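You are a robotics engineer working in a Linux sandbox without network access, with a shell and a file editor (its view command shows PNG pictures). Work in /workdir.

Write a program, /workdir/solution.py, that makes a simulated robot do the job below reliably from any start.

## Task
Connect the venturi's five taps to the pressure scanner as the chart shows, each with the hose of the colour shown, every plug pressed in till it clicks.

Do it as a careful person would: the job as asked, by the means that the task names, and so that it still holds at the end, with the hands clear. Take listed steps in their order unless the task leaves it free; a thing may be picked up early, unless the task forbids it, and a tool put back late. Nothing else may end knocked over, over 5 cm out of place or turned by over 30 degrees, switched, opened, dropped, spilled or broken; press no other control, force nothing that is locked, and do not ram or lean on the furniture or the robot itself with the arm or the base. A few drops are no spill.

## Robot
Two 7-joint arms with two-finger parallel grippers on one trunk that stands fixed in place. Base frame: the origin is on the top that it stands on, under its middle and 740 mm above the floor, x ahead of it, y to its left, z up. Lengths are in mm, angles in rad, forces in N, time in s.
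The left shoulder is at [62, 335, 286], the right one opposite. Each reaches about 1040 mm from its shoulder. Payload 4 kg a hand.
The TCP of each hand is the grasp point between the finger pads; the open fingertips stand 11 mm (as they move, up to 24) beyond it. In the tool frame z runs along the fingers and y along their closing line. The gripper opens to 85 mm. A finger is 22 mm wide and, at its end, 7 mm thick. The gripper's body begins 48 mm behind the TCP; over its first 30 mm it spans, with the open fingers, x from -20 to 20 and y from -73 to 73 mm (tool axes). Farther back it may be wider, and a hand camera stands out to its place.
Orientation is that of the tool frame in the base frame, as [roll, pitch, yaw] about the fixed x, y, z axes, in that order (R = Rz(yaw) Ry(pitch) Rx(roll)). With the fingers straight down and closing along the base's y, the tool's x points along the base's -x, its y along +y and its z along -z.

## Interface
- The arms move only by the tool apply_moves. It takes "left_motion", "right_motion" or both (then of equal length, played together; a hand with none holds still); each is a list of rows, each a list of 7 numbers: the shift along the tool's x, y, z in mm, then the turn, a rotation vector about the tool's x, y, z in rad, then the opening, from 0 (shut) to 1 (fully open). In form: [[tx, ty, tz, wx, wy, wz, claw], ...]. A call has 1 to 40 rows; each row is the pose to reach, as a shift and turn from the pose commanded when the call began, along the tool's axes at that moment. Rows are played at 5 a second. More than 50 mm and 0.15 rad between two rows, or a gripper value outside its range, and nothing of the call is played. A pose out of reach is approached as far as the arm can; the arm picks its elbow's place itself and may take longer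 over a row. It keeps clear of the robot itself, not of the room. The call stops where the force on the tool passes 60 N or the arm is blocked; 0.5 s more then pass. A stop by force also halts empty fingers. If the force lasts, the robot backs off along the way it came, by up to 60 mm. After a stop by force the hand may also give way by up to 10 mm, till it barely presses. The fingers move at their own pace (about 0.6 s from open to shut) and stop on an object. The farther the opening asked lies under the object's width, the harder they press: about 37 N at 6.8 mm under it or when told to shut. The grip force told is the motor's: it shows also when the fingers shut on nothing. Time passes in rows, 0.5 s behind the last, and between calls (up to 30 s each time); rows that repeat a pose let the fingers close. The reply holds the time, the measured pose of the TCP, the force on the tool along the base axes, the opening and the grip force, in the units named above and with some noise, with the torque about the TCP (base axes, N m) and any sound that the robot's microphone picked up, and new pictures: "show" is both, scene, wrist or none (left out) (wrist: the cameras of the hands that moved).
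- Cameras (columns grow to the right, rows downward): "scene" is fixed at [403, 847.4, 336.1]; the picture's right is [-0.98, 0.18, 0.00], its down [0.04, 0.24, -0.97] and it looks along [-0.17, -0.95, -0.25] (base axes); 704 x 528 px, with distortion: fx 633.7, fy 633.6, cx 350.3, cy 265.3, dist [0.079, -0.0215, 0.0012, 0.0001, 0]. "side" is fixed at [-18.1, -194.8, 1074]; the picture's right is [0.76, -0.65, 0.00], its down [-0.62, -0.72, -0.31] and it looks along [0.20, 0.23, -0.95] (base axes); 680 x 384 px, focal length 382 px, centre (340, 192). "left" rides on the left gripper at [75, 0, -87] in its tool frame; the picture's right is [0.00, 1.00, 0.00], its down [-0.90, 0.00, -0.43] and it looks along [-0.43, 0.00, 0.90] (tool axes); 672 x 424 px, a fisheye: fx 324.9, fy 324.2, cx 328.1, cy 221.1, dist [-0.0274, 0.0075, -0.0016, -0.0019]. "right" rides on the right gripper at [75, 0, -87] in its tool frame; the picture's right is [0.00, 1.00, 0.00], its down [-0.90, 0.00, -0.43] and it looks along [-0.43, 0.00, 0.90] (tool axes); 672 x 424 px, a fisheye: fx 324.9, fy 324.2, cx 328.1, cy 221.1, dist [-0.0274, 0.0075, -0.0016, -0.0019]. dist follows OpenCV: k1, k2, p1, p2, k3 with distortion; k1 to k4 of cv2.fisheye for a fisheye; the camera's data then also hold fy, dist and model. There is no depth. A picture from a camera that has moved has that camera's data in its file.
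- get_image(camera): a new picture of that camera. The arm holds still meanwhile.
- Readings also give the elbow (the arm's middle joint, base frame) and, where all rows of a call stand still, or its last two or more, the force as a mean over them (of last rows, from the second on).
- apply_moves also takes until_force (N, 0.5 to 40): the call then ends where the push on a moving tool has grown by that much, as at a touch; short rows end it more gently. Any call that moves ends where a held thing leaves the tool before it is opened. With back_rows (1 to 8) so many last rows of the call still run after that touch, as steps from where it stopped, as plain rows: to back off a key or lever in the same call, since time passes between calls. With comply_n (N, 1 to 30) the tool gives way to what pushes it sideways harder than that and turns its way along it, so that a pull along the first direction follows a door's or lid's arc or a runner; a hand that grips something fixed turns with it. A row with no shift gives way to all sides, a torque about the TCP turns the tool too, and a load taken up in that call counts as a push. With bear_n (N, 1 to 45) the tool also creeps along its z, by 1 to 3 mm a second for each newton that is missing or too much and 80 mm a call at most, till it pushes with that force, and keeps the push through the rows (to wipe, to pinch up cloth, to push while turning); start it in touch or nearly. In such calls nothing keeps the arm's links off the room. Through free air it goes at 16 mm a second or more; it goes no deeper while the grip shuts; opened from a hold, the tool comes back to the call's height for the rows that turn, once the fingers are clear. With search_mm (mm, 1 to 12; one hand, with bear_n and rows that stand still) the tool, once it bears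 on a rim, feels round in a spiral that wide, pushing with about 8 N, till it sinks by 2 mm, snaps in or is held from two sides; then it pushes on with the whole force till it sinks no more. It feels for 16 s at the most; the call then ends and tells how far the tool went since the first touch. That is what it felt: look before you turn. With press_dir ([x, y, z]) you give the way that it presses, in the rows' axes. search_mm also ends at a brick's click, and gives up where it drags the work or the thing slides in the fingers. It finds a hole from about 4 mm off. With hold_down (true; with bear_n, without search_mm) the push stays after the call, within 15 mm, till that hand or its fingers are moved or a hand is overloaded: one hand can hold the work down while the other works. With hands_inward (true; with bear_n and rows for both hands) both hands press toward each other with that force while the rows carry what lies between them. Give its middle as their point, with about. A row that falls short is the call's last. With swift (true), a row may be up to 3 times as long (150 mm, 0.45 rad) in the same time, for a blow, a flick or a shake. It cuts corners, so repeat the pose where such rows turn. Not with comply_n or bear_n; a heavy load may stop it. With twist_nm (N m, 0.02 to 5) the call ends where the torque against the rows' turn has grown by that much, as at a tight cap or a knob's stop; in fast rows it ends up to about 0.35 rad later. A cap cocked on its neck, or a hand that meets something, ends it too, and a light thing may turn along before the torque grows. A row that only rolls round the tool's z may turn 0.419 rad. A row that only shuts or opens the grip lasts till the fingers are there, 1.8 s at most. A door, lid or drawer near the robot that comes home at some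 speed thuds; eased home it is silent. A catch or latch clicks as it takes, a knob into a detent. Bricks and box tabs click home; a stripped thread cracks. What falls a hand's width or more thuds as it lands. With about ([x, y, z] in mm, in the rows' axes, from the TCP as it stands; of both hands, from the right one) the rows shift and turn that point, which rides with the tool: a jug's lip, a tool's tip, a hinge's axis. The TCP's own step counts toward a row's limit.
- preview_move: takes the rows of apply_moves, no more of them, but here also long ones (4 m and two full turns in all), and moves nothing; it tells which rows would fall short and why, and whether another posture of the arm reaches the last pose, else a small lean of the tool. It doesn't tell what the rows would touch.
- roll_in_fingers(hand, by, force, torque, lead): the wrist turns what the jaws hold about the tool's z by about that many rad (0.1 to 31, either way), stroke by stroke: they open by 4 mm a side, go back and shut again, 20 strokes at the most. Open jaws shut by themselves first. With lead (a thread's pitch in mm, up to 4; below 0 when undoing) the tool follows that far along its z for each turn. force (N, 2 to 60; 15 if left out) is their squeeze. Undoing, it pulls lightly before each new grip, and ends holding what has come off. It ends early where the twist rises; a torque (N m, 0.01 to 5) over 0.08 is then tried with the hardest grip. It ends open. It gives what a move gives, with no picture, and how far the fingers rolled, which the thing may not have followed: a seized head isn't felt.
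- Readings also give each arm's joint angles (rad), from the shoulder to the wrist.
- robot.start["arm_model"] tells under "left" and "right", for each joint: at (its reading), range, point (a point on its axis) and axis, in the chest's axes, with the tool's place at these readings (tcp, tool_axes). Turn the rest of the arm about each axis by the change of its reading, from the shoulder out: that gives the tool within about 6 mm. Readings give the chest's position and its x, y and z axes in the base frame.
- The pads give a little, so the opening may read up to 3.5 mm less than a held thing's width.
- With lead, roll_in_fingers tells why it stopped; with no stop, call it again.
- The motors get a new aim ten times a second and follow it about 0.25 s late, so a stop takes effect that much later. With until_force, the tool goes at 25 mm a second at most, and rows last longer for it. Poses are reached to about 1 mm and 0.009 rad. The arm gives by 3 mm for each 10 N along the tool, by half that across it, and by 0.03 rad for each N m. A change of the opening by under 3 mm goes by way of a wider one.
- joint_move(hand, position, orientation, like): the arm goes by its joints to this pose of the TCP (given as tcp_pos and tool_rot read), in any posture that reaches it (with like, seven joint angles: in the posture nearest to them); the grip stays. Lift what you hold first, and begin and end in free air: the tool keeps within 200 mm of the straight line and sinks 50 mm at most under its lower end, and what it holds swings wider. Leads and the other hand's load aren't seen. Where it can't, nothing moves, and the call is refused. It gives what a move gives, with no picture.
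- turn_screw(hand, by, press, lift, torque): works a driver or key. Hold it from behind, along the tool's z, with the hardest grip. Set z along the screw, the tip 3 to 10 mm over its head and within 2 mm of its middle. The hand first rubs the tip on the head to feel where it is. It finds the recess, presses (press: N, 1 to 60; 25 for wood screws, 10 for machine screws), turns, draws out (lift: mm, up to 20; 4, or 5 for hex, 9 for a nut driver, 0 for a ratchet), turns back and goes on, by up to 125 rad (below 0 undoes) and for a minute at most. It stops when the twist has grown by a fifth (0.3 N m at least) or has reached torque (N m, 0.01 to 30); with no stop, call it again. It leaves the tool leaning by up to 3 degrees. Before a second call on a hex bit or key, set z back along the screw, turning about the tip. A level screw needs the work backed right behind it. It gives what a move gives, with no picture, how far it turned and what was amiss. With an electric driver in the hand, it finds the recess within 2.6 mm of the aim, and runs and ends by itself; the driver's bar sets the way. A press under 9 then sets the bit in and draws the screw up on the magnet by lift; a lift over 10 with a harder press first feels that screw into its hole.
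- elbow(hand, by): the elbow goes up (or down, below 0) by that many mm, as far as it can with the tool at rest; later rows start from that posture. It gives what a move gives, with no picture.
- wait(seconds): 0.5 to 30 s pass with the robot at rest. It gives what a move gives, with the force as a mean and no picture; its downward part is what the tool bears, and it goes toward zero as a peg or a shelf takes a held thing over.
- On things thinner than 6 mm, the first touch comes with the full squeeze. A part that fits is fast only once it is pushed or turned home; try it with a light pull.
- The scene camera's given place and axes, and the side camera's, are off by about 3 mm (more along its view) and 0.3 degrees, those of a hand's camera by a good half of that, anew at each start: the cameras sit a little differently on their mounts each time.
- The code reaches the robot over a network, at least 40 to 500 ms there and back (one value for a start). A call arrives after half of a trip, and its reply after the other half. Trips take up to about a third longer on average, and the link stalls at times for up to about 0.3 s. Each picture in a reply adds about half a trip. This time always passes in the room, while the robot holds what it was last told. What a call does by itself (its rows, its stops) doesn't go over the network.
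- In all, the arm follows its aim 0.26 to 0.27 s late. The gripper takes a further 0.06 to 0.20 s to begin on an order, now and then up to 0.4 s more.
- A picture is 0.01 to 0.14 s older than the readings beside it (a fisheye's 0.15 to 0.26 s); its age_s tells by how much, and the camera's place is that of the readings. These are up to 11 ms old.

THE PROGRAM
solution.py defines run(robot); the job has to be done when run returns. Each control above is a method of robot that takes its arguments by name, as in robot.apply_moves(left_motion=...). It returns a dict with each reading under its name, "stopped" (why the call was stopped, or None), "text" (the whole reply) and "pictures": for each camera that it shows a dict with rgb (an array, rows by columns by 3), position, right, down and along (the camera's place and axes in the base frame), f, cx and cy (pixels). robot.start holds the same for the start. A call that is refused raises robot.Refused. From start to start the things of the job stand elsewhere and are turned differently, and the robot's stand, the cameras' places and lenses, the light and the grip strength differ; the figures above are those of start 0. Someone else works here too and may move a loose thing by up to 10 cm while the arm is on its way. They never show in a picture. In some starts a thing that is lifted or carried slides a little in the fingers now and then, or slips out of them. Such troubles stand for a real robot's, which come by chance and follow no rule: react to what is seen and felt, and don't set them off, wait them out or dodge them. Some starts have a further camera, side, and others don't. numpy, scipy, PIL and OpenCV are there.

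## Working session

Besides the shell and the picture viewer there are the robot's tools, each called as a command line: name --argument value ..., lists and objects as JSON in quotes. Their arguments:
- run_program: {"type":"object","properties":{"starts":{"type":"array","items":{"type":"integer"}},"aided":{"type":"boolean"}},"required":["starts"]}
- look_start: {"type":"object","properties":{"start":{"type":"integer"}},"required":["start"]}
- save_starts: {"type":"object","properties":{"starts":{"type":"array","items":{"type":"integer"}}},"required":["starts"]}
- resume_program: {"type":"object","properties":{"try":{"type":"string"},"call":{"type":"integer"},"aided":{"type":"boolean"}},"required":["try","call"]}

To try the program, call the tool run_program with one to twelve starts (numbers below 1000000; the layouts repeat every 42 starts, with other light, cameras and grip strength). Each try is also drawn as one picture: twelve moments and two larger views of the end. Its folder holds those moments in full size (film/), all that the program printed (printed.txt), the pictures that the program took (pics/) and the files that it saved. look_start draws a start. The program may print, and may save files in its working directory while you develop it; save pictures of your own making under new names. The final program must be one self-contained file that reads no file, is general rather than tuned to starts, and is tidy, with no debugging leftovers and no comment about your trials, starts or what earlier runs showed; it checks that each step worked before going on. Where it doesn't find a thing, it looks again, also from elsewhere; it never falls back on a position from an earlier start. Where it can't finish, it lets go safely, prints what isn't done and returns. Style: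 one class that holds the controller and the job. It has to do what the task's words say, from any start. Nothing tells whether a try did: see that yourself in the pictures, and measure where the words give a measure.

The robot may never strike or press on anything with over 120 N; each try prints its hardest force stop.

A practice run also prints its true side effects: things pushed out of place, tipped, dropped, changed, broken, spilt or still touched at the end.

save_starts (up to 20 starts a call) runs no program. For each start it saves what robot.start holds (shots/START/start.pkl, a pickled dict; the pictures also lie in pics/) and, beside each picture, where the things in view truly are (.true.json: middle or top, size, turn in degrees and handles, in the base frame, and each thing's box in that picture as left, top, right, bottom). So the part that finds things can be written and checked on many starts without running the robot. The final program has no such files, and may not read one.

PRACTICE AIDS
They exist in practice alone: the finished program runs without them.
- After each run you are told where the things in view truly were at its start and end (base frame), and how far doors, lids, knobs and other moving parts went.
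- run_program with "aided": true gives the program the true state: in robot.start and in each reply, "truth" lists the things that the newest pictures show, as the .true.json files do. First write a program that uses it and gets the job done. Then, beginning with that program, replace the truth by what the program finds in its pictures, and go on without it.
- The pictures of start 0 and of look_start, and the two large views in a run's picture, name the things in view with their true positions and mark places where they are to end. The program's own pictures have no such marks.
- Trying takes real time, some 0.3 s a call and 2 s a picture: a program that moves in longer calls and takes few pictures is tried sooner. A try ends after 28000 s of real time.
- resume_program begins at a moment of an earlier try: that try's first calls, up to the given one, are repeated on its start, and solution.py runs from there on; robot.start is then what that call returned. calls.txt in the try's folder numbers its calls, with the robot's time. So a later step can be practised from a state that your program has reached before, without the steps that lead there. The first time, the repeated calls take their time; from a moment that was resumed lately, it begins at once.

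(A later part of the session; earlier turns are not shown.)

```bash
cd /workdir && cat src/o_job.py
```

```text
    # ------------------------------------------------ getting to know the bench

    def raise_hands(self):
        for back in (np.inf, 420):
            self.glide({h: (np.array([min(p[0], back), p[1], 400]), r) for h, (p, r) in self.aim.items()})

    def survey_chart(self):
        """Reads the chart and notes where it stands; gives {colour: (tap, port)}."""
        self.park("right")
        for x, y, z in ((320, 170, 470), (340, 260, 490), (300, 90, 470), (260, 190, 520), (400, 190, 520)):
            chart = read_chart(self.view_from("left", np.array([x, y, z]), [x + 210, y, 110], 0))
            if chart:
                self.boxes[0] = chart_box(*chart[:2])
                return chart[2]
        raise RuntimeError("the chart could not be read")

    def survey_rig(self):
        """Finds the taps and the ports, and checks the hand cameras' mounts and colours against them."""
        views, rows = [], None
        for eye in ((290, 190, 430), (220, 90, 400), (330, 280, 400)):
            if rows is None:
                views.append(self.view_from("left", np.array(eye), [290, 170, 0]))
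                rows = find_rows(views)
        if rows is None:
            raise RuntimeError("the venturi and the scanner were not found")
        middle = rows[:, :3].mean(0)
        for eyes in (((0, 130, 0), (-30, -110, 180)), ((-120, 20, 0), (40, -40, 90)), ((-90, 120, 0), (-90, -120, 0))):
            for hand, side in zip(HANDS, (1, -1)):
                self.park(OTHER[hand])
                views += [self.view_from(hand, middle + [x, side * y, 250], middle, top) for x, y, top in eyes]
            rows, errors, agreed = adjust_rows(views, rows)
            if np.sort(agreed.reshape(2, 5))[:, 1].min() >= 3:
                break
        else:
            raise RuntimeError("the sockets could not be measured")
        self.mount_error = errors
        taps, ports = (row_points(*row) for row in rows)
        self.white = {h: scanner_white([v for v in views if v.hand == h], ports) for h in HANDS}
        axes = frame(UP, ports[2] - taps[2])
        self.boxes[1:] = [(taps[2] - 25 * UP, axes, np.array([25.0, 180.0, 28.0])),
                          (ports[2] - 25 * UP, axes, np.array([42.0, 150.0, 25.0]))]
        self.rig_box = middle * [1, 1, 0], axes, np.array([110.0, 190.0, 50.0])
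        return taps, ports

    def survey(self):
        self.raise_hands()
        chart = self.survey_chart()
        taps, ports = self.survey_rig()
        self.sockets = {c: (taps[tap], ports[port]) for c, (tap, port) in chart.items()}

    def plugged_sockets(self):
        """Looks at the rig from three sides; gives for each hose the sockets in which its plugs stand."""
        middle = self.rig_box[0] + SOCKET_HEIGHT * UP
        self.park("right")
        views = [self.view_from("left", middle + eye, middle)
                 for eye in ([0, -190, 300], [-120, 0, 320], [0, 190, 300])]
        return {colour: [s for s in ends if np.mean([vacancy(v, colour, s) for v in views]) < 0.02]
                for colour, ends in self.sockets.items()}

    # ------------------------------------------------ picking a hose up

    def holds(self, hand):
        """Whether the hand still has the hose between its fingers."""
        least, most = (2.5, 9.0) if self.held[hand] and by_tube(self.held[hand]) else (13.0, 18.5)
        if not least < self.width(hand) < most:
            self.held[hand] = None
        return self.held[hand] is not None

    def find_hose(self, colour):
        """Looks for the hose till a good place is found to take it by; gives the plan for that."""
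        if self.latched > 2 * len(self.done):
            plan = self.plan_pick(map(seated_plug, self.plugged_sockets()[colour]))
            if plan:
                return plan
        plans, seen = [], []
        for hand, x, y in LOOKOUTS:
            self.park(OTHER[hand])
            view = self.view_from(hand, np.array([x, y, 440]), [x, y, 0])
            plugs = lying_plugs(view, colour)
            holds = [hold for plug in plugs for hold in handholds(view, colour, plug)]
            for hold in holds:
                hold.cost += 4 * sum(length(hold.centre - p) < 20 for p in self.misses)
            plans += filter(None, [self.plan_pick(holds)])
            seen += [plug.centre for plug in plugs if plug.score > 0.6]
            both_ends = any(length(a - b) > 40 for a, b in itertools.combinations(seen, 2))
            if any(p.costs.min() < 5 * len(plans) + 10 * both_ends for p in plans):
                break
        if not plans:
            raise RuntimeError("the hose was not found where a hand can take it")
        return min(plans, key=lambda p: p.costs.min())

    def grasp(self, colour, plan):
        """Shuts the planned hand on a hose that lies on the bench, or on a plug that stands in its socket."""
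        hand, hold = plan.hand, plan.hold
        self.park(OTHER[hand])
        self.travel(hand, plan.above, plan.costs)
        for height in (60, 25):
            if is_lying(hold):
                view = self.look(hand)
                plug = plug_near(view, colour, hold.plug)
                holds = handholds(view, colour, plug) if plug else []
                if len(holds) <= hold.index:
                    raise RuntimeError("the hose is no longer where it was")
                hold = holds[hold.index]
            self.claw[hand] = hold.opening / 85 if height == 25 else 1.0
            place, axes = holding_pose(hold.centre, hold.axis, plan.lean, plan.grip)
            if not self.glide({hand: (place + height * UP, axes)}):
                raise RuntimeError("the hand did not get to the hose")
        self.glide({hand: (place, axes)}, step=4.0, until_force=8)
        if length(self.pose(hand)[0] - place) < 4:
            self.grip(hand, 0)
            grip = into_tool(hold, self.pose(hand))
            if hold.index:
                grip.centre += length(hold.plug.centre - hold.centre) * grip.axis
            self.held[hand] = grip if hold.index else held_plug(self.look(hand), colour, grip)
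        if not self.holds(hand):
            self.grip(hand, hold.opening)
            self.shift(hand, 60 * UP, step=12.0)
            raise RuntimeError("the fingers missed the hose")

    def pick(self, colour):
        """Takes the hose at one end and lifts it clear of the bench."""
        plan = self.find_hose(colour)
        self.misses.append(plan.hold.centre)
        self.grasp(colour, plan)
        self.misses.pop()
        if not self.shift(plan.hand, 280 * UP, step=15.0):
            raise RuntimeError("the hose did not come up with the hand")

    def set_down(self, hand):
        """Lays the hose that hangs from a hand on the free part of the bench."""
        places, down = np.tile([380.0, -180.0, 330.0], (12, 1)), np.array([-60, 0, -290])
        q, pose = postures(self.arms[hand], places, frame(-UP, heading(np.arange(-90, 90, 15.0))), (0,))
        cost = self.rehearse(hand, q, (places[pose] + down, forward(self.arms[hand], q)[1]), 3)[1]
        self.park(OTHER[hand])
        self.travel(hand, q[np.isfinite(cost)], cost[np.isfinite(cost)], floor=HANGING_FLOOR)
        self.shift(hand, down, step=12.0, until_force=6)
        self.held[hand] = None
        self.grip(hand, 40)
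        self.withdraw()

    # ------------------------------------------------ taking the other end

    def measure_grip(self, colour, hand):
        if not self.holds(hand):
            raise RuntimeError(f"the hose slipped out of the {hand} hand")
        if not by_tube(self.held[hand]):
            self.held[hand] = held_plug(self.look(hand), colour, self.held[hand]) or self.held[hand]

    def let_go(self, hand):
        """Opens one of two hands that hold a hose, so that it hangs from the other."""
        keeper = OTHER[hand]
        (place, axes), (kept, kept_axes) = self.aim[hand], self.aim[keeper]
        away = unit((place - kept) * [1, 1, 0])
        if kept[2] < 300:
            self.glide({keeper: (np.r_[kept[:2], 300], kept_axes), hand: (np.r_[(place + 30 * away)[:2], 330], axes)})
        self.held[hand] = None
        self.grip(hand, 85)
        self.shift(hand, 50 * away - 50 * axes[:, 2])

    def watch_hanging(self, colour, taker, guess, reach):
        """The hanging plug, once it has stopped swinging. From afar, the hand also looks from beside and above."""
        holder, side = OTHER[taker], self.aim[taker][1][:, 1]
        steps = [50 * side, -100 * side, 50 * side + 45 * UP] if reach > 50 else []
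        for _ in range(9):
            if not self.holds(holder):
                raise RuntimeError(f"the hose slipped out of the {holder} hand")
            plug = hanging_plug(self.look(taker), colour, guess, reach)
            if plug and length(plug.centre - guess.centre) < min(0.15 * reach, 16):
                return plug
            if plug:
                guess = plug
                self.call("wait", seconds=0.5)
            elif steps:
                self.shift(taker, steps.pop(0))
            else:
                raise RuntimeError("the hanging plug was not found")
        return guess

    def take_other_end(self, colour, holder):
        """Brings the hands together, and the free one takes the hanging plug."""
        taker, grip = OTHER[holder], planned_grip(AIR_SLANT, False)
        self.measure_grip(colour, holder)
        self.meeting = meeting = self.plan_meeting(colour, holder)
        if self.setbacks or self.clearance(holder, meeting.start[holder], 20.0, self.body(taker)) < 100:
            self.park(taker)
        self.travel(holder, meeting.start[holder], floor=HANGING_FLOOR)
        self.travel(taker, meeting.start[taker])
        plug = self.watch_hanging(colour, taker, Record(centre=meeting.spot, axis=-UP), 150)
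        self.shift(holder, meeting.spot - plug.centre, step=8.0)
        plug.centre = meeting.spot
        for distance, reach in ((45, 40), (0, 25), (0, 15)):
            plug = self.watch_hanging(colour, taker, plug, reach)
            pose = holding_pose(plug.centre, across(plug.axis, heading(meeting.yaw + 90)), heading(meeting.yaw), grip)
            if not self.glide({taker: standoff(pose, distance)}, step=15.0):
                raise RuntimeError("the hand did not get to the hanging plug")
        self.grip(taker, 0)
        self.held[taker] = held_plug(self.look(taker), colour, grip)
        if not self.holds(taker):
            self.grip(taker, 85)
            self.glide({taker: standoff(self.aim[taker], 90)})
            raise RuntimeError("the fingers missed the hanging plug")

    # ------------------------------------------------ plugging in

    def over_socket(self, hand, height):
        """The pose that holds the hand's plug this far above its seat."""
        centre = self.meeting.socket[hand] + (BODY_HALF + height) * UP
        return holding_pose(centre, -UP, heading(self.meeting.lean[hand]), self.held[hand])

    def height_of(self, hand):
        """How far the hand's plug is above its seat."""
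        if not self.holds(hand):
            raise RuntimeError(f"the hose slipped out of the {hand} hand")
        return out_of_tool(self.held[hand], self.pose(hand)).centre[2] - BODY_HALF - self.meeting.socket[hand][2]

    def push_home(self, hand):
        self.shift(hand, -15 * UP, step=0.8, until_force=15)

    def press_in(self, colour, hand):
        """Presses the hand's plug into its socket; tells whether it clicked."""
        for offset, rim in ((0.0, 8.5), (-1.5, 5.0), (1.5, 5.0)):
            if offset:
                self.glide({hand: self.over_socket(hand, 25)}, step=8.0)
            self.measure_grip(colour, hand)
            if not grip_is_good(self.held[hand]):
                break
            place, axes = self.over_socket(hand, 16)
            before = self.latched
            if not self.glide({hand: (place + offset * heading(self.meeting.lean[hand]), axes)}, step=5.0):
                break
            self.shift(hand, -22 * UP, step=1.2, until_force=6)
            if self.latched <= before and self.height_of(hand) > rim:
                self.play({hand: [self.aim[hand]] * 10}, bear_n=16, search_mm=4, press_dir=(-UP @ axes).tolist())
            if self.latched <= before and self.height_of(hand) <= 8.5:
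                self.push_home(hand)
            if self.latched > before:
                return True
        return False

    def leave_plug(self, colour, hand):
        """Opens a hand on its seated plug and draws it back. If the hose has caught on a knuckle, rolls it off."""
        self.held[hand] = None
        self.grip(hand, 30)
        place, axes = self.aim[hand]
        side = np.sign((np.mean(self.sockets[colour], 0) - place) @ axes[:, 1])
        places = place + 60 * UP - np.outer([45, 25, 10], unit(axes[:, 2] * [1, 1, 0]))
        for roll in (0.0, 0.5, 0.8, 1.1):
            rolled = axes @ turn(-side * roll * UP)
            cost = self.rehearse(hand, self.joints(hand).repeat(3, 0), (places, rolled), 2)[1]
            if roll and np.isinf(cost).all():
                return
            if roll:
                self.claw[hand] = 45 / 85
                self.glide({hand: (place + 12 * UP, rolled)}, until_force=10)
            goal = places[np.argmin(np.minimum(cost, [30, 20, 10]) + [0, 1, 2])]
            if self.glide({hand: (goal, rolled)}, step=4.0, until_force=5):
                return

    def plug_in(self, colour):
        """Carries both plugs to their sockets and presses them in; an end that is held badly is let go instead."""
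        worst = min(self.meeting.socket, key=lambda h: bool(grip_is_good(self.held[h])))
        leans = grip_is_good(self.held[worst]) and self.plan_carry(self.meeting)
        if not leans:
            self.let_go(worst)
            return
        self.meeting.lean = leans
        for height in (CARRY_HEIGHT - BODY_HALF - SOCKET_HEIGHT, 30):
            if not self.glide({h: self.over_socket(h, height) for h in HANDS}, step=18.0):
                raise RuntimeError("the hands were stopped on their way to the sockets")
            if not all(map(self.holds, HANDS)):
                raise RuntimeError("a plug slipped out on the way to the sockets")
        before, sockets = self.latched, self.meeting.socket
        hands = sorted(HANDS, key=lambda h: snag_cost(leans[h], sockets[h], sockets[OTHER[h]]))
        for hand in hands:
            if not self.press_in(colour, hand):
                self.withdraw()
                if all(map(self.holds, HANDS)):
                    self.let_go(hand)
                raise RuntimeError(f"the plug in the {hand} hand did not click")
        for hand in hands:
            if self.latched < before + 2:
                self.push_home(hand)
        self.done.append(colour)
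        for hand in hands:
            self.leave_plug(colour, hand)
        self.withdraw()

    def withdraw(self):
        """Raises both hands clear of the hoses, then opens those that are empty."""
        rise = max([0] + [380 - self.aim[h][0][2] for h in HANDS if self.holds(h)])
        goals = {h: (p + UP * (rise if self.held[h] else 250 - p[2]), r) for h, (p, r) in self.aim.items()}
        goals = {h: goal for h, goal in goals.items() if goal[0][2] > self.aim[h][0][2]}
        if goals:
            self.glide(goals, step=20.0)
        shut = [h for h in HANDS if not self.holds(h) and self.claw[h] < 1]
        if shut:
            self.claw.update(dict.fromkeys(shut, 1.0))
            self.play({h: [self.aim[h]] for h in shut})

    # ------------------------------------------------ the whole job

    def attempt(self, step, *arguments):
        """Does a step and tells whether it worked; if not, says why and brings the hands clear."""
        try:
            step(*arguments)
        except (RuntimeError, ValueError, self.robot.Refused) as trouble:
            print("Setback:", trouble)
            self.setbacks += 1
            self.withdraw()
            return False
        return True

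    def advance(self, colour):
        """Does the next step for a hose, going by how many hands hold it."""
        holders = [h for h in HANDS if self.holds(h)]
        if not holders:
            self.pick(colour)
        elif len(holders) == 1:
            self.take_other_end(colour, *holders)
        else:
            self.plug_in(colour)

    def connect(self, colour):
        """Works on one hose till it is connected. After every second setback it is laid down and taken up anew."""
        self.setbacks, self.misses = 0, []
        for _ in range(18):
            if not self.attempt(self.advance, colour) and self.setbacks % 2 == 0:
                self.attempt(self.empty_hands)
            if colour in self.done or self.setbacks > 5:
                break
        if not any(self.attempt(self.empty_hands) for _ in range(3)):
            raise RuntimeError(f"the {colour} hose could not be laid down")

    def empty_hands(self):
        if all(map(self.holds, HANDS)):
            self.let_go("left")
        for hand in filter(self.holds, HANDS):
            self.set_down(hand)

    def check_plugs(self):
        """Strikes off the hoses with a plug that came out, and presses on the plugs if one has only come loose."""
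        plugged = self.plugged_sockets()
        standing = sum(len(plugged[c]) for c in self.done)
        self.done = [c for c in self.done if len(plugged[c]) == 2]
        for colour in self.done[::-1]:
            for socket in self.sockets[colour]:
                plan = self.latched < standing and self.plan_pick([seated_plug(socket)])
                if plan:
                    self.grasp(colour, plan)
                    self.push_home(plan.hand)
                    self.leave_plug(colour, plan.hand)
                    self.withdraw()
        self.latched = max(self.latched, standing)

    def connect_all(self):
        order, failures = self.choose_order(), dict.fromkeys(COLOURS, 0)
        for turns in range(12):
            waiting = [c for c in order if c not in self.done and failures[c] < 3]
            if not waiting:
                return
            if turns:
                self.attempt(self.survey_chart)
            colour = min(waiting, key=failures.get)
            self.connect(colour)
            failures[colour] += colour not in self.done
            if len(self.done) == len(COLOURS) or self.latched < 2 * len(self.done):
                self.attempt(self.check_plugs)

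    def run(self):
        if any(self.attempt(self.survey) for _ in range(3)):
            self.attempt(self.connect_all)
        self.attempt(self.empty_hands)
        undone = [c for c in COLOURS if c not in self.done]
        print("Not connected: " + ", ".join(undone) if undone else "All five hoses are connected.")


def run(robot):
    HoseJob(robot).run()
```

```bash
cd /workdir && cat src/m_ctl.py src/n_plan.py
```

```text
# ---------------------------------------------------------------- the controller and the job

TRAVEL_FLOOR, HANGING_FLOOR = 160.0, 260.0
WRIST_BEND = 0.25  # a move by the joints must not end with the wrist straighter than this
LOOKOUTS = (("right", 290, -170), ("right", 400, -110), ("right", 220, -60), ("right", 330, -320),
            ("left", 250, 130), ("left", 250, 330))


class HoseJob:
    def __init__(self, robot):
        self.robot = robot
        self.reading = robot.start
        chest, chest_axes = np.array(robot.start["chest position"]), np.array(robot.start["chest axes"])
        self.arms = {h: arm_from_model(robot.start["arm_model"][h], chest, chest_axes) for h in HANDS}
        self.claw = {h: 1.0 for h in HANDS}
        self.mount_error = {h: np.zeros(6) for h in HANDS}
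        self.held = {h: None for h in HANDS}
        self.latched = 0
        self.random = np.random.default_rng(0)
        self.boxes = [chart_box(np.array([380.0, 200.0, 0.0]), 0.0, 400)]
        self.white = {h: np.ones(3) for h in HANDS}
        self.aim = {h: self.pose(h) for h in HANDS}
        self.sockets = {}
        self.done = []
        self.misses = []
        self.setbacks = 0
        self.rig_box = self.meeting = None

    # ------------------------------------------------ readings

    def call(self, name, **arguments):
        self.reading = getattr(self.robot, name)(**arguments)
        self.listen(self.reading)
        return self.reading["stopped"]

    def listen(self, reply):
        """Counts the plugs that are latched: one snaps as it goes in and pops as it comes out."""
        for line in reply["text"].splitlines():
            if line.startswith("heard"):
                self.latched += line.count("snap") - line.count("pop")

    def pose(self, hand):
        return (np.array(self.reading[hand + "_tcp_pos"], float),
                Rotation.from_euler("xyz", self.reading[hand + "_tool_rot"]).as_matrix())

    def joints(self, hand):
        return np.array([self.reading[hand + "_joint angles"]], float)

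    def width(self, hand):
        return float(np.clip(self.reading[hand + "_grip_width"], 0, 85))

    def look(self, hand):
        """A new picture of a hand's camera, with the camera's pose corrected for its mount."""
        reply = self.robot.get_image(camera=hand)
        self.listen(reply)
        return make_view(reply["pictures"][hand], hand, self.mount_error[hand], self.white[hand],
                         {h: (*self.pose(h), self.width(h)) for h in HANDS}, self.body(OTHER[hand]))

    # ------------------------------------------------ clearance

    def body(self, hand):
        return np.vstack([arm_spheres(self.arms[hand], self.joints(hand), self.width(hand))[0],
                          self.arms[hand].column])

    def room_gaps(self, spheres):
        """Gaps from spheres to the bench's fixtures, the mast and the bounds of the work space."""
        centres = spheres[..., :3]
        nearest = (np.array([475.0, 760.0]) - np.abs(centres[..., :2] - [175.0, 0.0])).min(-1)
        for box in self.boxes:
            nearest = np.minimum(nearest, box_distance(centres, box))
        return np.minimum(nearest - spheres[..., 3], sphere_gaps(spheres, MAST))

    def clearance(self, hand, q, width, other=None):
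        """For postures q, the least gap to the room and to the robot itself (other: the other arm's spheres)."""
        arm = self.arms[hand]
        spheres = arm_spheres(arm, q, width)
        other = self.arms[OTHER[hand]].column if other is None else other
        front, upper = spheres[:, :-20:2, None], spheres[:, None, -9:]
        own = (length(front[..., :3] - upper[..., :3]) - front[..., 3] - upper[..., 3]).min((1, 2))
        robot = np.minimum(sphere_gaps(spheres[:, :-9], arm.column).min(1), sphere_gaps(spheres, other).min(1))
        return np.minimum(self.room_gaps(spheres[:, 12:]).min(1), np.minimum(own, robot) - 15)

    # ------------------------------------------------ motion

    def play(self, paths, **options):
        """One call of rows through lists of poses. Keeps track of the commanded poses; tells why it stopped."""
        motions = {}
        for hand, path in paths.items():
            place, axes = self.aim[hand]
            motions[hand + "_motion"] = [np.r_[(p - place) @ axes, turn_vector(axes.T @ r), self.claw[hand]].tolist()
                                         for p, r in path]
        stopped = self.call("apply_moves", **motions, **options)
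        for hand, path in paths.items():
            short = "out of reach" in self.reading["text"] or length(path[-1][0] - self.pose(hand)[0]) > 10
            stopped = stopped or short and "fell short"
            self.aim[hand] = self.pose(hand) if stopped or "bear_n" in options else path[-1]
        return stopped

    def glide(self, goals, step=25.0, **options):
        """Moves one hand or both in straight lines to their goal poses; tells whether they got there."""
        count = max(max(length(p - self.aim[h][0]) / step, length(turn_vector(self.aim[h][1].T @ r)) / 0.09)
                    for h, (p, r) in goals.items())
        shares = np.r_[np.linspace(0, 1, int(count) + 2)[1:], 1]
        paths = {h: [between(self.aim[h], goals[h], s) for s in shares] for h in goals}
        return not any(self.play({h: paths[h][i:i + 40] for h in paths}, **options) for i in range(0, len(shares), 40))

    def shift(self, hand, by, **options):
        place, axes = self.aim[hand]
        return self.glide({hand: (place + by, axes)}, **options)

    def grip(self, hand, width):
        self.claw[hand] = width / 85
        self.play({hand: [self.aim[hand]] * 3})

    def route(self, hand, goals, costs, floor):
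        """A clear way through joint space to one of the goal postures: its corners and that goal's index."""
        arm, other, width = self.arms[hand], self.body(OTHER[hand]), self.width(hand)
        start, arches = self.joints(hand), [arch_spheres(*self.sockets[c]) for c in self.done]
        if self.held[OTHER[hand]]:
            other = np.vstack([other, hanging_spheres(*self.pose(OTHER[hand]), self.held[OTHER[hand]]) - [0, 0, 0, 25]])

        def slack(q):
            place, axes, points, _ = forward(arm, q)
            spheres = hand_spheres(place, axes, width)
            terms = [self.clearance(hand, q, width, other) - 20, (spheres[..., 2] - spheres[..., 3]).min(1) - floor,
                     (box_distance(spheres[..., :3], self.boxes[0]) - spheres[..., 3]).min(1) - 70,
                     points[:, 3, 2] - 380, (70 if self.held[hand] else 100) - angle(axes[:, :, 2], -UP)]
            if self.held[hand]:
                hose = hanging_spheres(place, axes, self.held[hand])
                terms += [sphere_gaps(hose, np.vstack([other, arm.column, *arches])).min(1), self.room_gaps(hose).min(1)]
            return np.stack(terms, 1)

        n = 120
        places = self.random.uniform([200, -330, floor + 60], [520, 330, max(floor + 200, 480)], (n, 3))
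        tools = frame(self.random.normal(0, 0.45, (n, 3)) * [1, 1, 0] - UP, heading(self.random.uniform(0, 360, n)))
        stops = postures(arm, places + [0, 0.35 * arm.shoulder[1], 0], tools, (0,))[0]
        near = np.vstack([start, goals[np.argsort(costs)[:3]]]).repeat(25, 0)
        stops = np.vstack([stops, np.clip(near + self.random.normal(0, 0.3, near.shape), arm.low + 0.1, arm.high - 0.1)])
        nodes = np.vstack([start, goals, stops[(slack(stops).min(1) > 5) & (np.abs(stops[:, 5]) > WRIST_BEND)]])
        allowed = np.minimum(slack(nodes) - 3, 0)
        weights = length((nodes[:, None] - nodes) * [1.3, 1.3, 1, 1, 0.7, 0.7, 0.5]) + 0.4
        weights += 0.5 * (nodes[:, None, 5] * nodes[:, 5] < 0)
        checked = set()
        for _ in range(1500):
            far, before = dijkstra(weights, indices=0, return_predecessors=True)
            way = [1 + int(np.argmin(far[1:1 + len(goals)] + costs))]
            if not np.isfinite(far[way[0]]):
                break
            while way[0]:
                way.insert(0, before[way[0]])
            for a, b in set(zip(way, way[1:])) - checked:
                line = np.linspace(nodes[a], nodes[b], int(weights[a, b] / 0.06))
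                if (slack(line) < np.minimum(allowed[a], allowed[b])).any():
                    weights[a, b] = weights[b, a] = np.inf
                checked.add((a, b))
            if np.isfinite(weights[way[:-1], way[1:]]).all():
                return nodes[way], way[-1] - 1
        raise RuntimeError(f"no clear way for the {hand} arm")

    def travel(self, hand, goals, costs=None, floor=TRAVEL_FLOOR):
        """Takes the arm by its joints to the best of the goal postures, above the floor."""
        costs = np.zeros(len(goals)) if costs is None else np.array(costs, float)
        if not len(goals):
            raise RuntimeError(f"out of the {hand} arm's reach")
        for stride in (1.0, 0.7, 1.3, 0.5) * 2:
            best = np.argsort(costs + 0.3 * length(goals - self.joints(hand)))[:40]
            corners, chosen = self.route(hand, goals[best], costs[best], floor)
            steps = np.vstack([np.linspace(a, b, int(np.abs(b - a).max() / stride) + 2)[1:]
                               for a, b in zip(corners, corners[1:])])
            straight = np.append(np.abs(steps[:-1, 5]) < WRIST_BEND, False)
            steps[straight, 5] = np.copysign(WRIST_BEND, steps[straight, 5])
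            if all(self.swing(hand, q) for q in steps):
                return
            costs[best[chosen]] += 3
        raise RuntimeError(f"the {hand} arm refuses to go there")

    def swing(self, hand, q):
        """One move by the joints to a posture; tells whether the robot accepted it."""
        place, axes = (part[0] for part in forward(self.arms[hand], q[None])[:2])
        try:
            stopped = self.call("joint_move", hand=hand, position=place.tolist(), like=q.tolist(),
                                orientation=Rotation.from_matrix(axes).as_euler("xyz").tolist())
        except self.robot.Refused:
            return False
        self.aim[hand] = self.pose(hand) if stopped else (place, axes)
        if stopped:
            raise RuntimeError(f"the {hand} arm was stopped on its way")
        return True

    def view_from(self, hand, eye, target, top=None):
        """Takes a picture of the target from as near to eye as the arm can, the picture's top toward a heading."""
        n = 240
        offsets = self.random.normal(0, 1, (n, 3)) * [1, 1, 0.4] * np.linspace(0, 90, n)[:, None]
        tops = self.random.uniform(0, 360, n)
        q, owner = postures(self.arms[hand], *camera_poses(eye + offsets, target, heading(tops)), (-30, 0, 30))
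        costs = length(offsets)[owner] / 25 + 4 * shortfall(joint_room(self.arms[hand], q), 0.4)
        if top is not None:
            costs += (angle(heading(tops[owner]), heading(top)) / 25) ** 2
        spheres = arm_spheres(self.arms[hand], q, self.width(hand))
        clear = ((self.clearance(hand, q, self.width(hand), self.body(OTHER[hand])) > 25)
                 & ((spheres[..., 2] - spheres[..., 3]).min(1) > TRAVEL_FLOOR))
        self.travel(hand, q[clear], costs[clear])
        self.call("wait", seconds=0.5)
        return self.look(hand)

    def park(self, hand):
        """Takes an empty hand out of the other's way, to its own side."""
        arm = self.arms[hand]
        places = np.tile([330.0, 1.55 * arm.shoulder[1], 380.0], (12, 1))
        if length(self.pose(hand)[0] - places[0]) > 20:
            q, _ = postures(arm, places, frame(-UP, heading(np.arange(0, 360, 30.0))), (0,))
            self.travel(hand, q, 4 * shortfall(joint_room(arm, q), 0.4))

    # ------------------------------------------------ planning

    def strain(self, hand, q, width):
        """The cost of postures near a joint's end, a straight wrist or an obstacle; infinite where they won't do."""
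        room, gap = joint_room(self.arms[hand], q), self.clearance(hand, q, width)
        cost = 4 * (shortfall(room, 0.45) + shortfall(gap, 25) + shortfall(np.abs(q[:, 5]), 2 * WRIST_BEND))
        return np.where((room < 0.08) | (gap < 2), np.inf, cost)

    def rehearse(self, hand, q, goal, steps, width=20.0):
        """Follows straight moves from postures q to goal poses: the postures (n, steps, 7) and each move's cost."""
        arm = self.arms[hand]
        start = forward(arm, q)[:2]
        trail, cost = [], np.zeros(len(q))
        for share in np.linspace(0, 1, steps + 1)[1:]:
            before = q
            q = follow(arm, q, *between(start, goal, share - 0.5 / steps), rounds=1)[0]
            q, miss = follow(arm, q, *between(start, goal, share))
            smooth = (miss < 2) & (np.abs(q - before).max(1) < 0.8)
            cost = np.maximum(cost, np.where(smooth, self.strain(hand, q, width), np.inf))
            trail.append(q)
        return np.stack(trail, 1), cost

    def crowding(self, spheres, colour):
        """The cost of hands for coming near the plugs and the arch of a connected hose."""
        plugs = np.vstack([plug_spheres(seated_plug(s)) for s in self.sockets[colour]])
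        return (8 * shortfall(sphere_gaps(spheres, plugs).min(-1), 10)
                + 2 * shortfall(sphere_gaps(spheres, arch_spheres(*self.sockets[colour])).min(-1), 15))

    def seatings(self, hand, socket, other, grip):
        """The ways in which a hand can bring a plug down into a socket while its hose leads to the other."""
        leans = np.arange(0, 360, 15.0)
        place, axes = holding_pose(socket + BODY_HALF * UP, -UP, heading(leans), grip)
        q, owner = postures(self.arms[hand], place, axes, (-35, 0, 35))
        raised = place[owner] + (CARRY_HEIGHT - BODY_HALF - socket[2]) * UP, axes[owner]
        trail, cost = self.rehearse(hand, q, raised, 2)
        cost = np.maximum(cost, self.strain(hand, q, 30.0)) + snag_cost(leans[owner], socket, other)
        good = np.isfinite(cost)
        return Record(lean=leans[owner][good], raised=trail[good, -1], cost=cost[good],
                      spheres=arm_spheres(self.arms[hand], q[good], 30.0))

    def choose_order(self):
        """The order of the hoses that leaves the hands the most room beside those already connected."""
        table = {}
        for colour, ends in self.sockets.items():
            for pair in (ends, ends[::-1]):
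                ways = [self.seatings(h, *p, planned_grip(PICK_SLANT, True)) for h, p in zip(HANDS, (pair, pair[::-1]))]
                keep = [cheapest_of_each(w.lean, w.cost) for w in ways]
                left, right = (w.spheres[k] for w, k in zip(ways, keep))
                if not len(left) or not len(right):
                    continue
                base = (ways[0].cost[keep[0], None] + ways[1].cost[keep[1]]
                        + 20 * shortfall([sphere_gaps(right, a).min(1) for a in left], 50))
                extra = {c: self.crowding(left, c)[:, None] + self.crowding(right, c) for c in COLOURS if c != colour}
                for before in itertools.chain(*(itertools.combinations(extra, n) for n in range(5))):
                    key = colour, frozenset(before)
                    table[key] = min(table.get(key, 1e3), (base + sum(extra[c] for c in before)).min())
        return min(itertools.permutations(COLOURS),
                   key=lambda order: sum(table.get((c, frozenset(order[:i])), 1e3) ** 2 for i, c in enumerate(order)))

    def carries(self, hand, socket, other, grip, meeting):
        """The moves from each meeting pose to a socket, rehearsed backward."""
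        ways = self.seatings(hand, socket, other, grip)
        cost = ways.cost + sum(self.crowding(ways.spheres, c) for c in self.done)
        best = cheapest_of_each(ways.lean + np.sign(ways.raised[:, 5]), cost)[:12]
        way, pose = (a.ravel() for a in np.meshgrid(best, np.arange(len(meeting[0]))))
        swing = (bearing(meeting[1][pose, :, 0]) - ways.lean[way] + 180) % 360 - 180
        way, pose, swing = (a[np.abs(swing) < 110] for a in (way, pose, swing))
        trail, moving = self.rehearse(hand, ways.raised[way], (meeting[0][pose], meeting[1][pose]), 6)
        total = cost[way] + moving + (swing / 120) ** 2
        good = np.isfinite(total)
        return Record(pose=pose[good], lean=ways.lean[way][good], swing=swing[good], cost=total[good],
                      trail=np.concatenate([ways.raised[way, None], trail], 1)[good])

    def stays(self, hand, meeting):
        """Like carries, for a hand that only comes to the meeting poses."""
        q, pose = postures(self.arms[hand], *meeting, (0,))
        cost = self.strain(hand, q, 30.0)
        good = np.isfinite(cost)
        return Record(pose=pose[good], lean=np.zeros(good.sum()), swing=np.zeros(good.sum()), cost=cost[good],
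                      trail=q[good, None].repeat(7, 1))

    def plan_meeting(self, colour, holder):
        """Where the free hand takes the hanging plug and how both go on from there."""
        taker, grip = OTHER[holder], planned_grip(AIR_SLANT, False)
        spots = np.array([[x, y, CARRY_HEIGHT] for x, y in ((240, -110), (330, -140), (400, -90), (300, -40),
                                                            (220, 20), (340, 60), (280, 170))])
        spot, yaw = (a.ravel() for a in np.meshgrid(np.arange(len(spots)), np.arange(0, 360, 24.0)))
        upright = frame(-UP, heading(yaw))
        poses = {holder: (spots[spot] - upright @ hanging_offset(self.held[holder]), upright),
                 taker: holding_pose(spots[spot], -UP, heading(yaw), grip)}
        over_rig = sum(box_distance(p * [1, 1, 0], self.rig_box) < 40 for p in (poses[holder][0], spots[spot]))
        dislike = 0.7 * over_rig + self.random.uniform(0, min(self.setbacks, 3), len(spot))
        plans = []
        for first, second in itertools.permutations(self.sockets[colour]):
            if grip_is_good(self.held[holder]):
                a = self.carries(holder, first, second, self.held[holder], poses[holder])
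                b = self.carries(taker, second, first, grip, poses[taker])
            else:
                a, b = self.stays(holder, poses[holder]), self.stays(taker, poses[taker])
            backed = standoff((poses[taker][0][b.pose], poses[taker][1][b.pose]), 110)
            waiting, extra = self.rehearse(taker, b.trail[:, -1], backed, 2, 60.0)
            own = [a.cost + dislike[a.pose] + 0.15 * length(a.trail[:, -1] - self.joints(holder)),
                   b.cost + extra + 0.05 * length(waiting[:, -1] - self.joints(taker))]
            i, j = np.nonzero(spot[a.pose][:, None] == spot[b.pose])
            chord = (poses[taker][0][b.pose[j]] - poses[holder][0][a.pose[i]]) * [1, 1, 0]
            facing = angle(chord, heading(yaw[b.pose[j]]))
            cost = own[0][i] + own[1][j] + np.where(facing < 100, ((facing - 45) / 45) ** 2, np.inf)
            if grip_is_good(self.held[holder]):
                veer = (bearing(chord) - bearing(second - first) + 180) % 360 - 180
                cost += (veer / 90) ** 2 + ((a.swing[i] + b.swing[j] - 2 * veer) / 100) ** 2
            for k in np.argsort(cost)[:500]:
                if not cost[k] < min([p.cost for p in plans], default=np.inf):
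                    break
                mine = arm_spheres(self.arms[holder], a.trail[i[k], [0, 1, 2, 3, 4, 5, 6, 6]], 20.0)
                theirs = arm_spheres(self.arms[taker], np.vstack([b.trail[j[k]], waiting[j[k], -1]]), 40.0)
                gap = min(sphere_gaps(m, t).min() for m, t in zip(mine, theirs))
                if gap > 20:
                    plans.append(Record(cost=cost[k] + 10 * shortfall(gap, 70), socket={holder: first, taker: second},
                                        lean={holder: a.lean[i[k]], taker: b.lean[j[k]]}, yaw=yaw[b.pose[j[k]]],
                                        start={holder: a.trail[i[k], -1:], taker: waiting[j[k], -1:]},
                                        spot=spots[spot[b.pose[j[k]]]]))
        if not plans:
            raise RuntimeError("no way to bring both hands to the sockets")
        return min(plans, key=lambda p: p.cost)

    def plan_carry(self, meeting):
        """The leans, near those of the meeting's plan, with which both hands can go from here to their sockets."""
        ways = {}
        for hand in HANDS:
            change = np.arange(-45, 46, 7.5)
            leans, socket = meeting.lean[hand] + change, meeting.socket[hand]
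            place, axes = holding_pose(socket + BODY_HALF * UP, -UP, heading(leans), self.held[hand])
            raised = place + (CARRY_HEIGHT - BODY_HALF - socket[2]) * UP, axes
            over, carrying = self.rehearse(hand, self.joints(hand).repeat(len(leans), 0), raised, 6)
            down, seating = self.rehearse(hand, over[:, -1], (place, axes), 2, 30.0)
            spheres = np.stack([arm_spheres(self.arms[hand], q, 30.0) for q in np.hstack([over, down])])
            cost = (carrying + seating + (change / 40) ** 2 + snag_cost(leans, socket, meeting.socket[OTHER[hand]])
                    + sum(self.crowding(spheres[:, -1], c) for c in self.done))
            ways[hand] = [Record(lean=leans[k], cost=cost[k], spheres=spheres[k]) for k in np.argsort(cost)[:6]]
        plans = []
        for left, right in itertools.product(*ways.values()):
            gap = min(sphere_gaps(a, b).min() for a, b in zip(left.spheres, right.spheres))
            if gap > 10 and np.isfinite(left.cost + right.cost):
                plans.append((left.cost + right.cost + 10 * shortfall(gap, 70), left.lean, right.lean))
        return dict(zip(HANDS, min(plans)[1:])) if plans else None

    def plan_pick(self, holds):
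        """The best way for either hand to take the hose by one of these handholds."""
        plans = []
        for hold, hand in itertools.product(sorted(holds, key=lambda h: h.index), HANDS):
            if any(p.costs.min() < hold.cost for p in plans):
                continue
            lying = is_lying(hold)
            slants = (90, -90) if hold.index else (PICK_SLANT, 49, 66, 90, -90, -114) if lying else (PICK_SLANT, 49)
            ways = [(planned_grip(slant, lying), lean) for slant in slants
                    for lean in ([UP] if lying else heading(np.arange(0, 360, 30.0)))]
            place, axes = map(np.array, zip(*(holding_pose(hold.centre, hold.axis, lean, g) for g, lean in ways)))
            q, way = postures(self.arms[hand], place, axes)
            if not len(q):
                continue
            trail, cost = self.rehearse(hand, q, (place[way] + 280 * UP, axes[way]), 4, hold.opening)
            spheres = arm_spheres(self.arms[hand], q, hold.opening)
            awkward = np.array([abs(angle(g.axis, UP) - PICK_SLANT) / 4 if grip_is_good(g) else 6 for g, _ in ways])
            cost += (self.strain(hand, q, hold.opening) + hold.cost + awkward[way] + 0.5 * (q[:, 5] < 0)
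                     + 0.1 * length(q - self.joints(hand)) + sum(self.crowding(spheres, c) for c in self.done)
                     + 20 * shortfall(self.room_gaps(spheres[:, :12]).min(1) + 3, 5)
                     + np.where((spheres[:, 12:, 2] - spheres[:, 12:, 3]).min(1) < 5, np.inf, 0))
            for k in set(way[np.isfinite(cost)]):
                mine = (way == k) & np.isfinite(cost)
                plans.append(Record(hold=hold, hand=hand, grip=ways[k][0], lean=ways[k][1],
                                    above=trail[mine, 1], costs=cost[mine]))
        return min(plans, key=lambda p: p.costs.min(), default=None)
```

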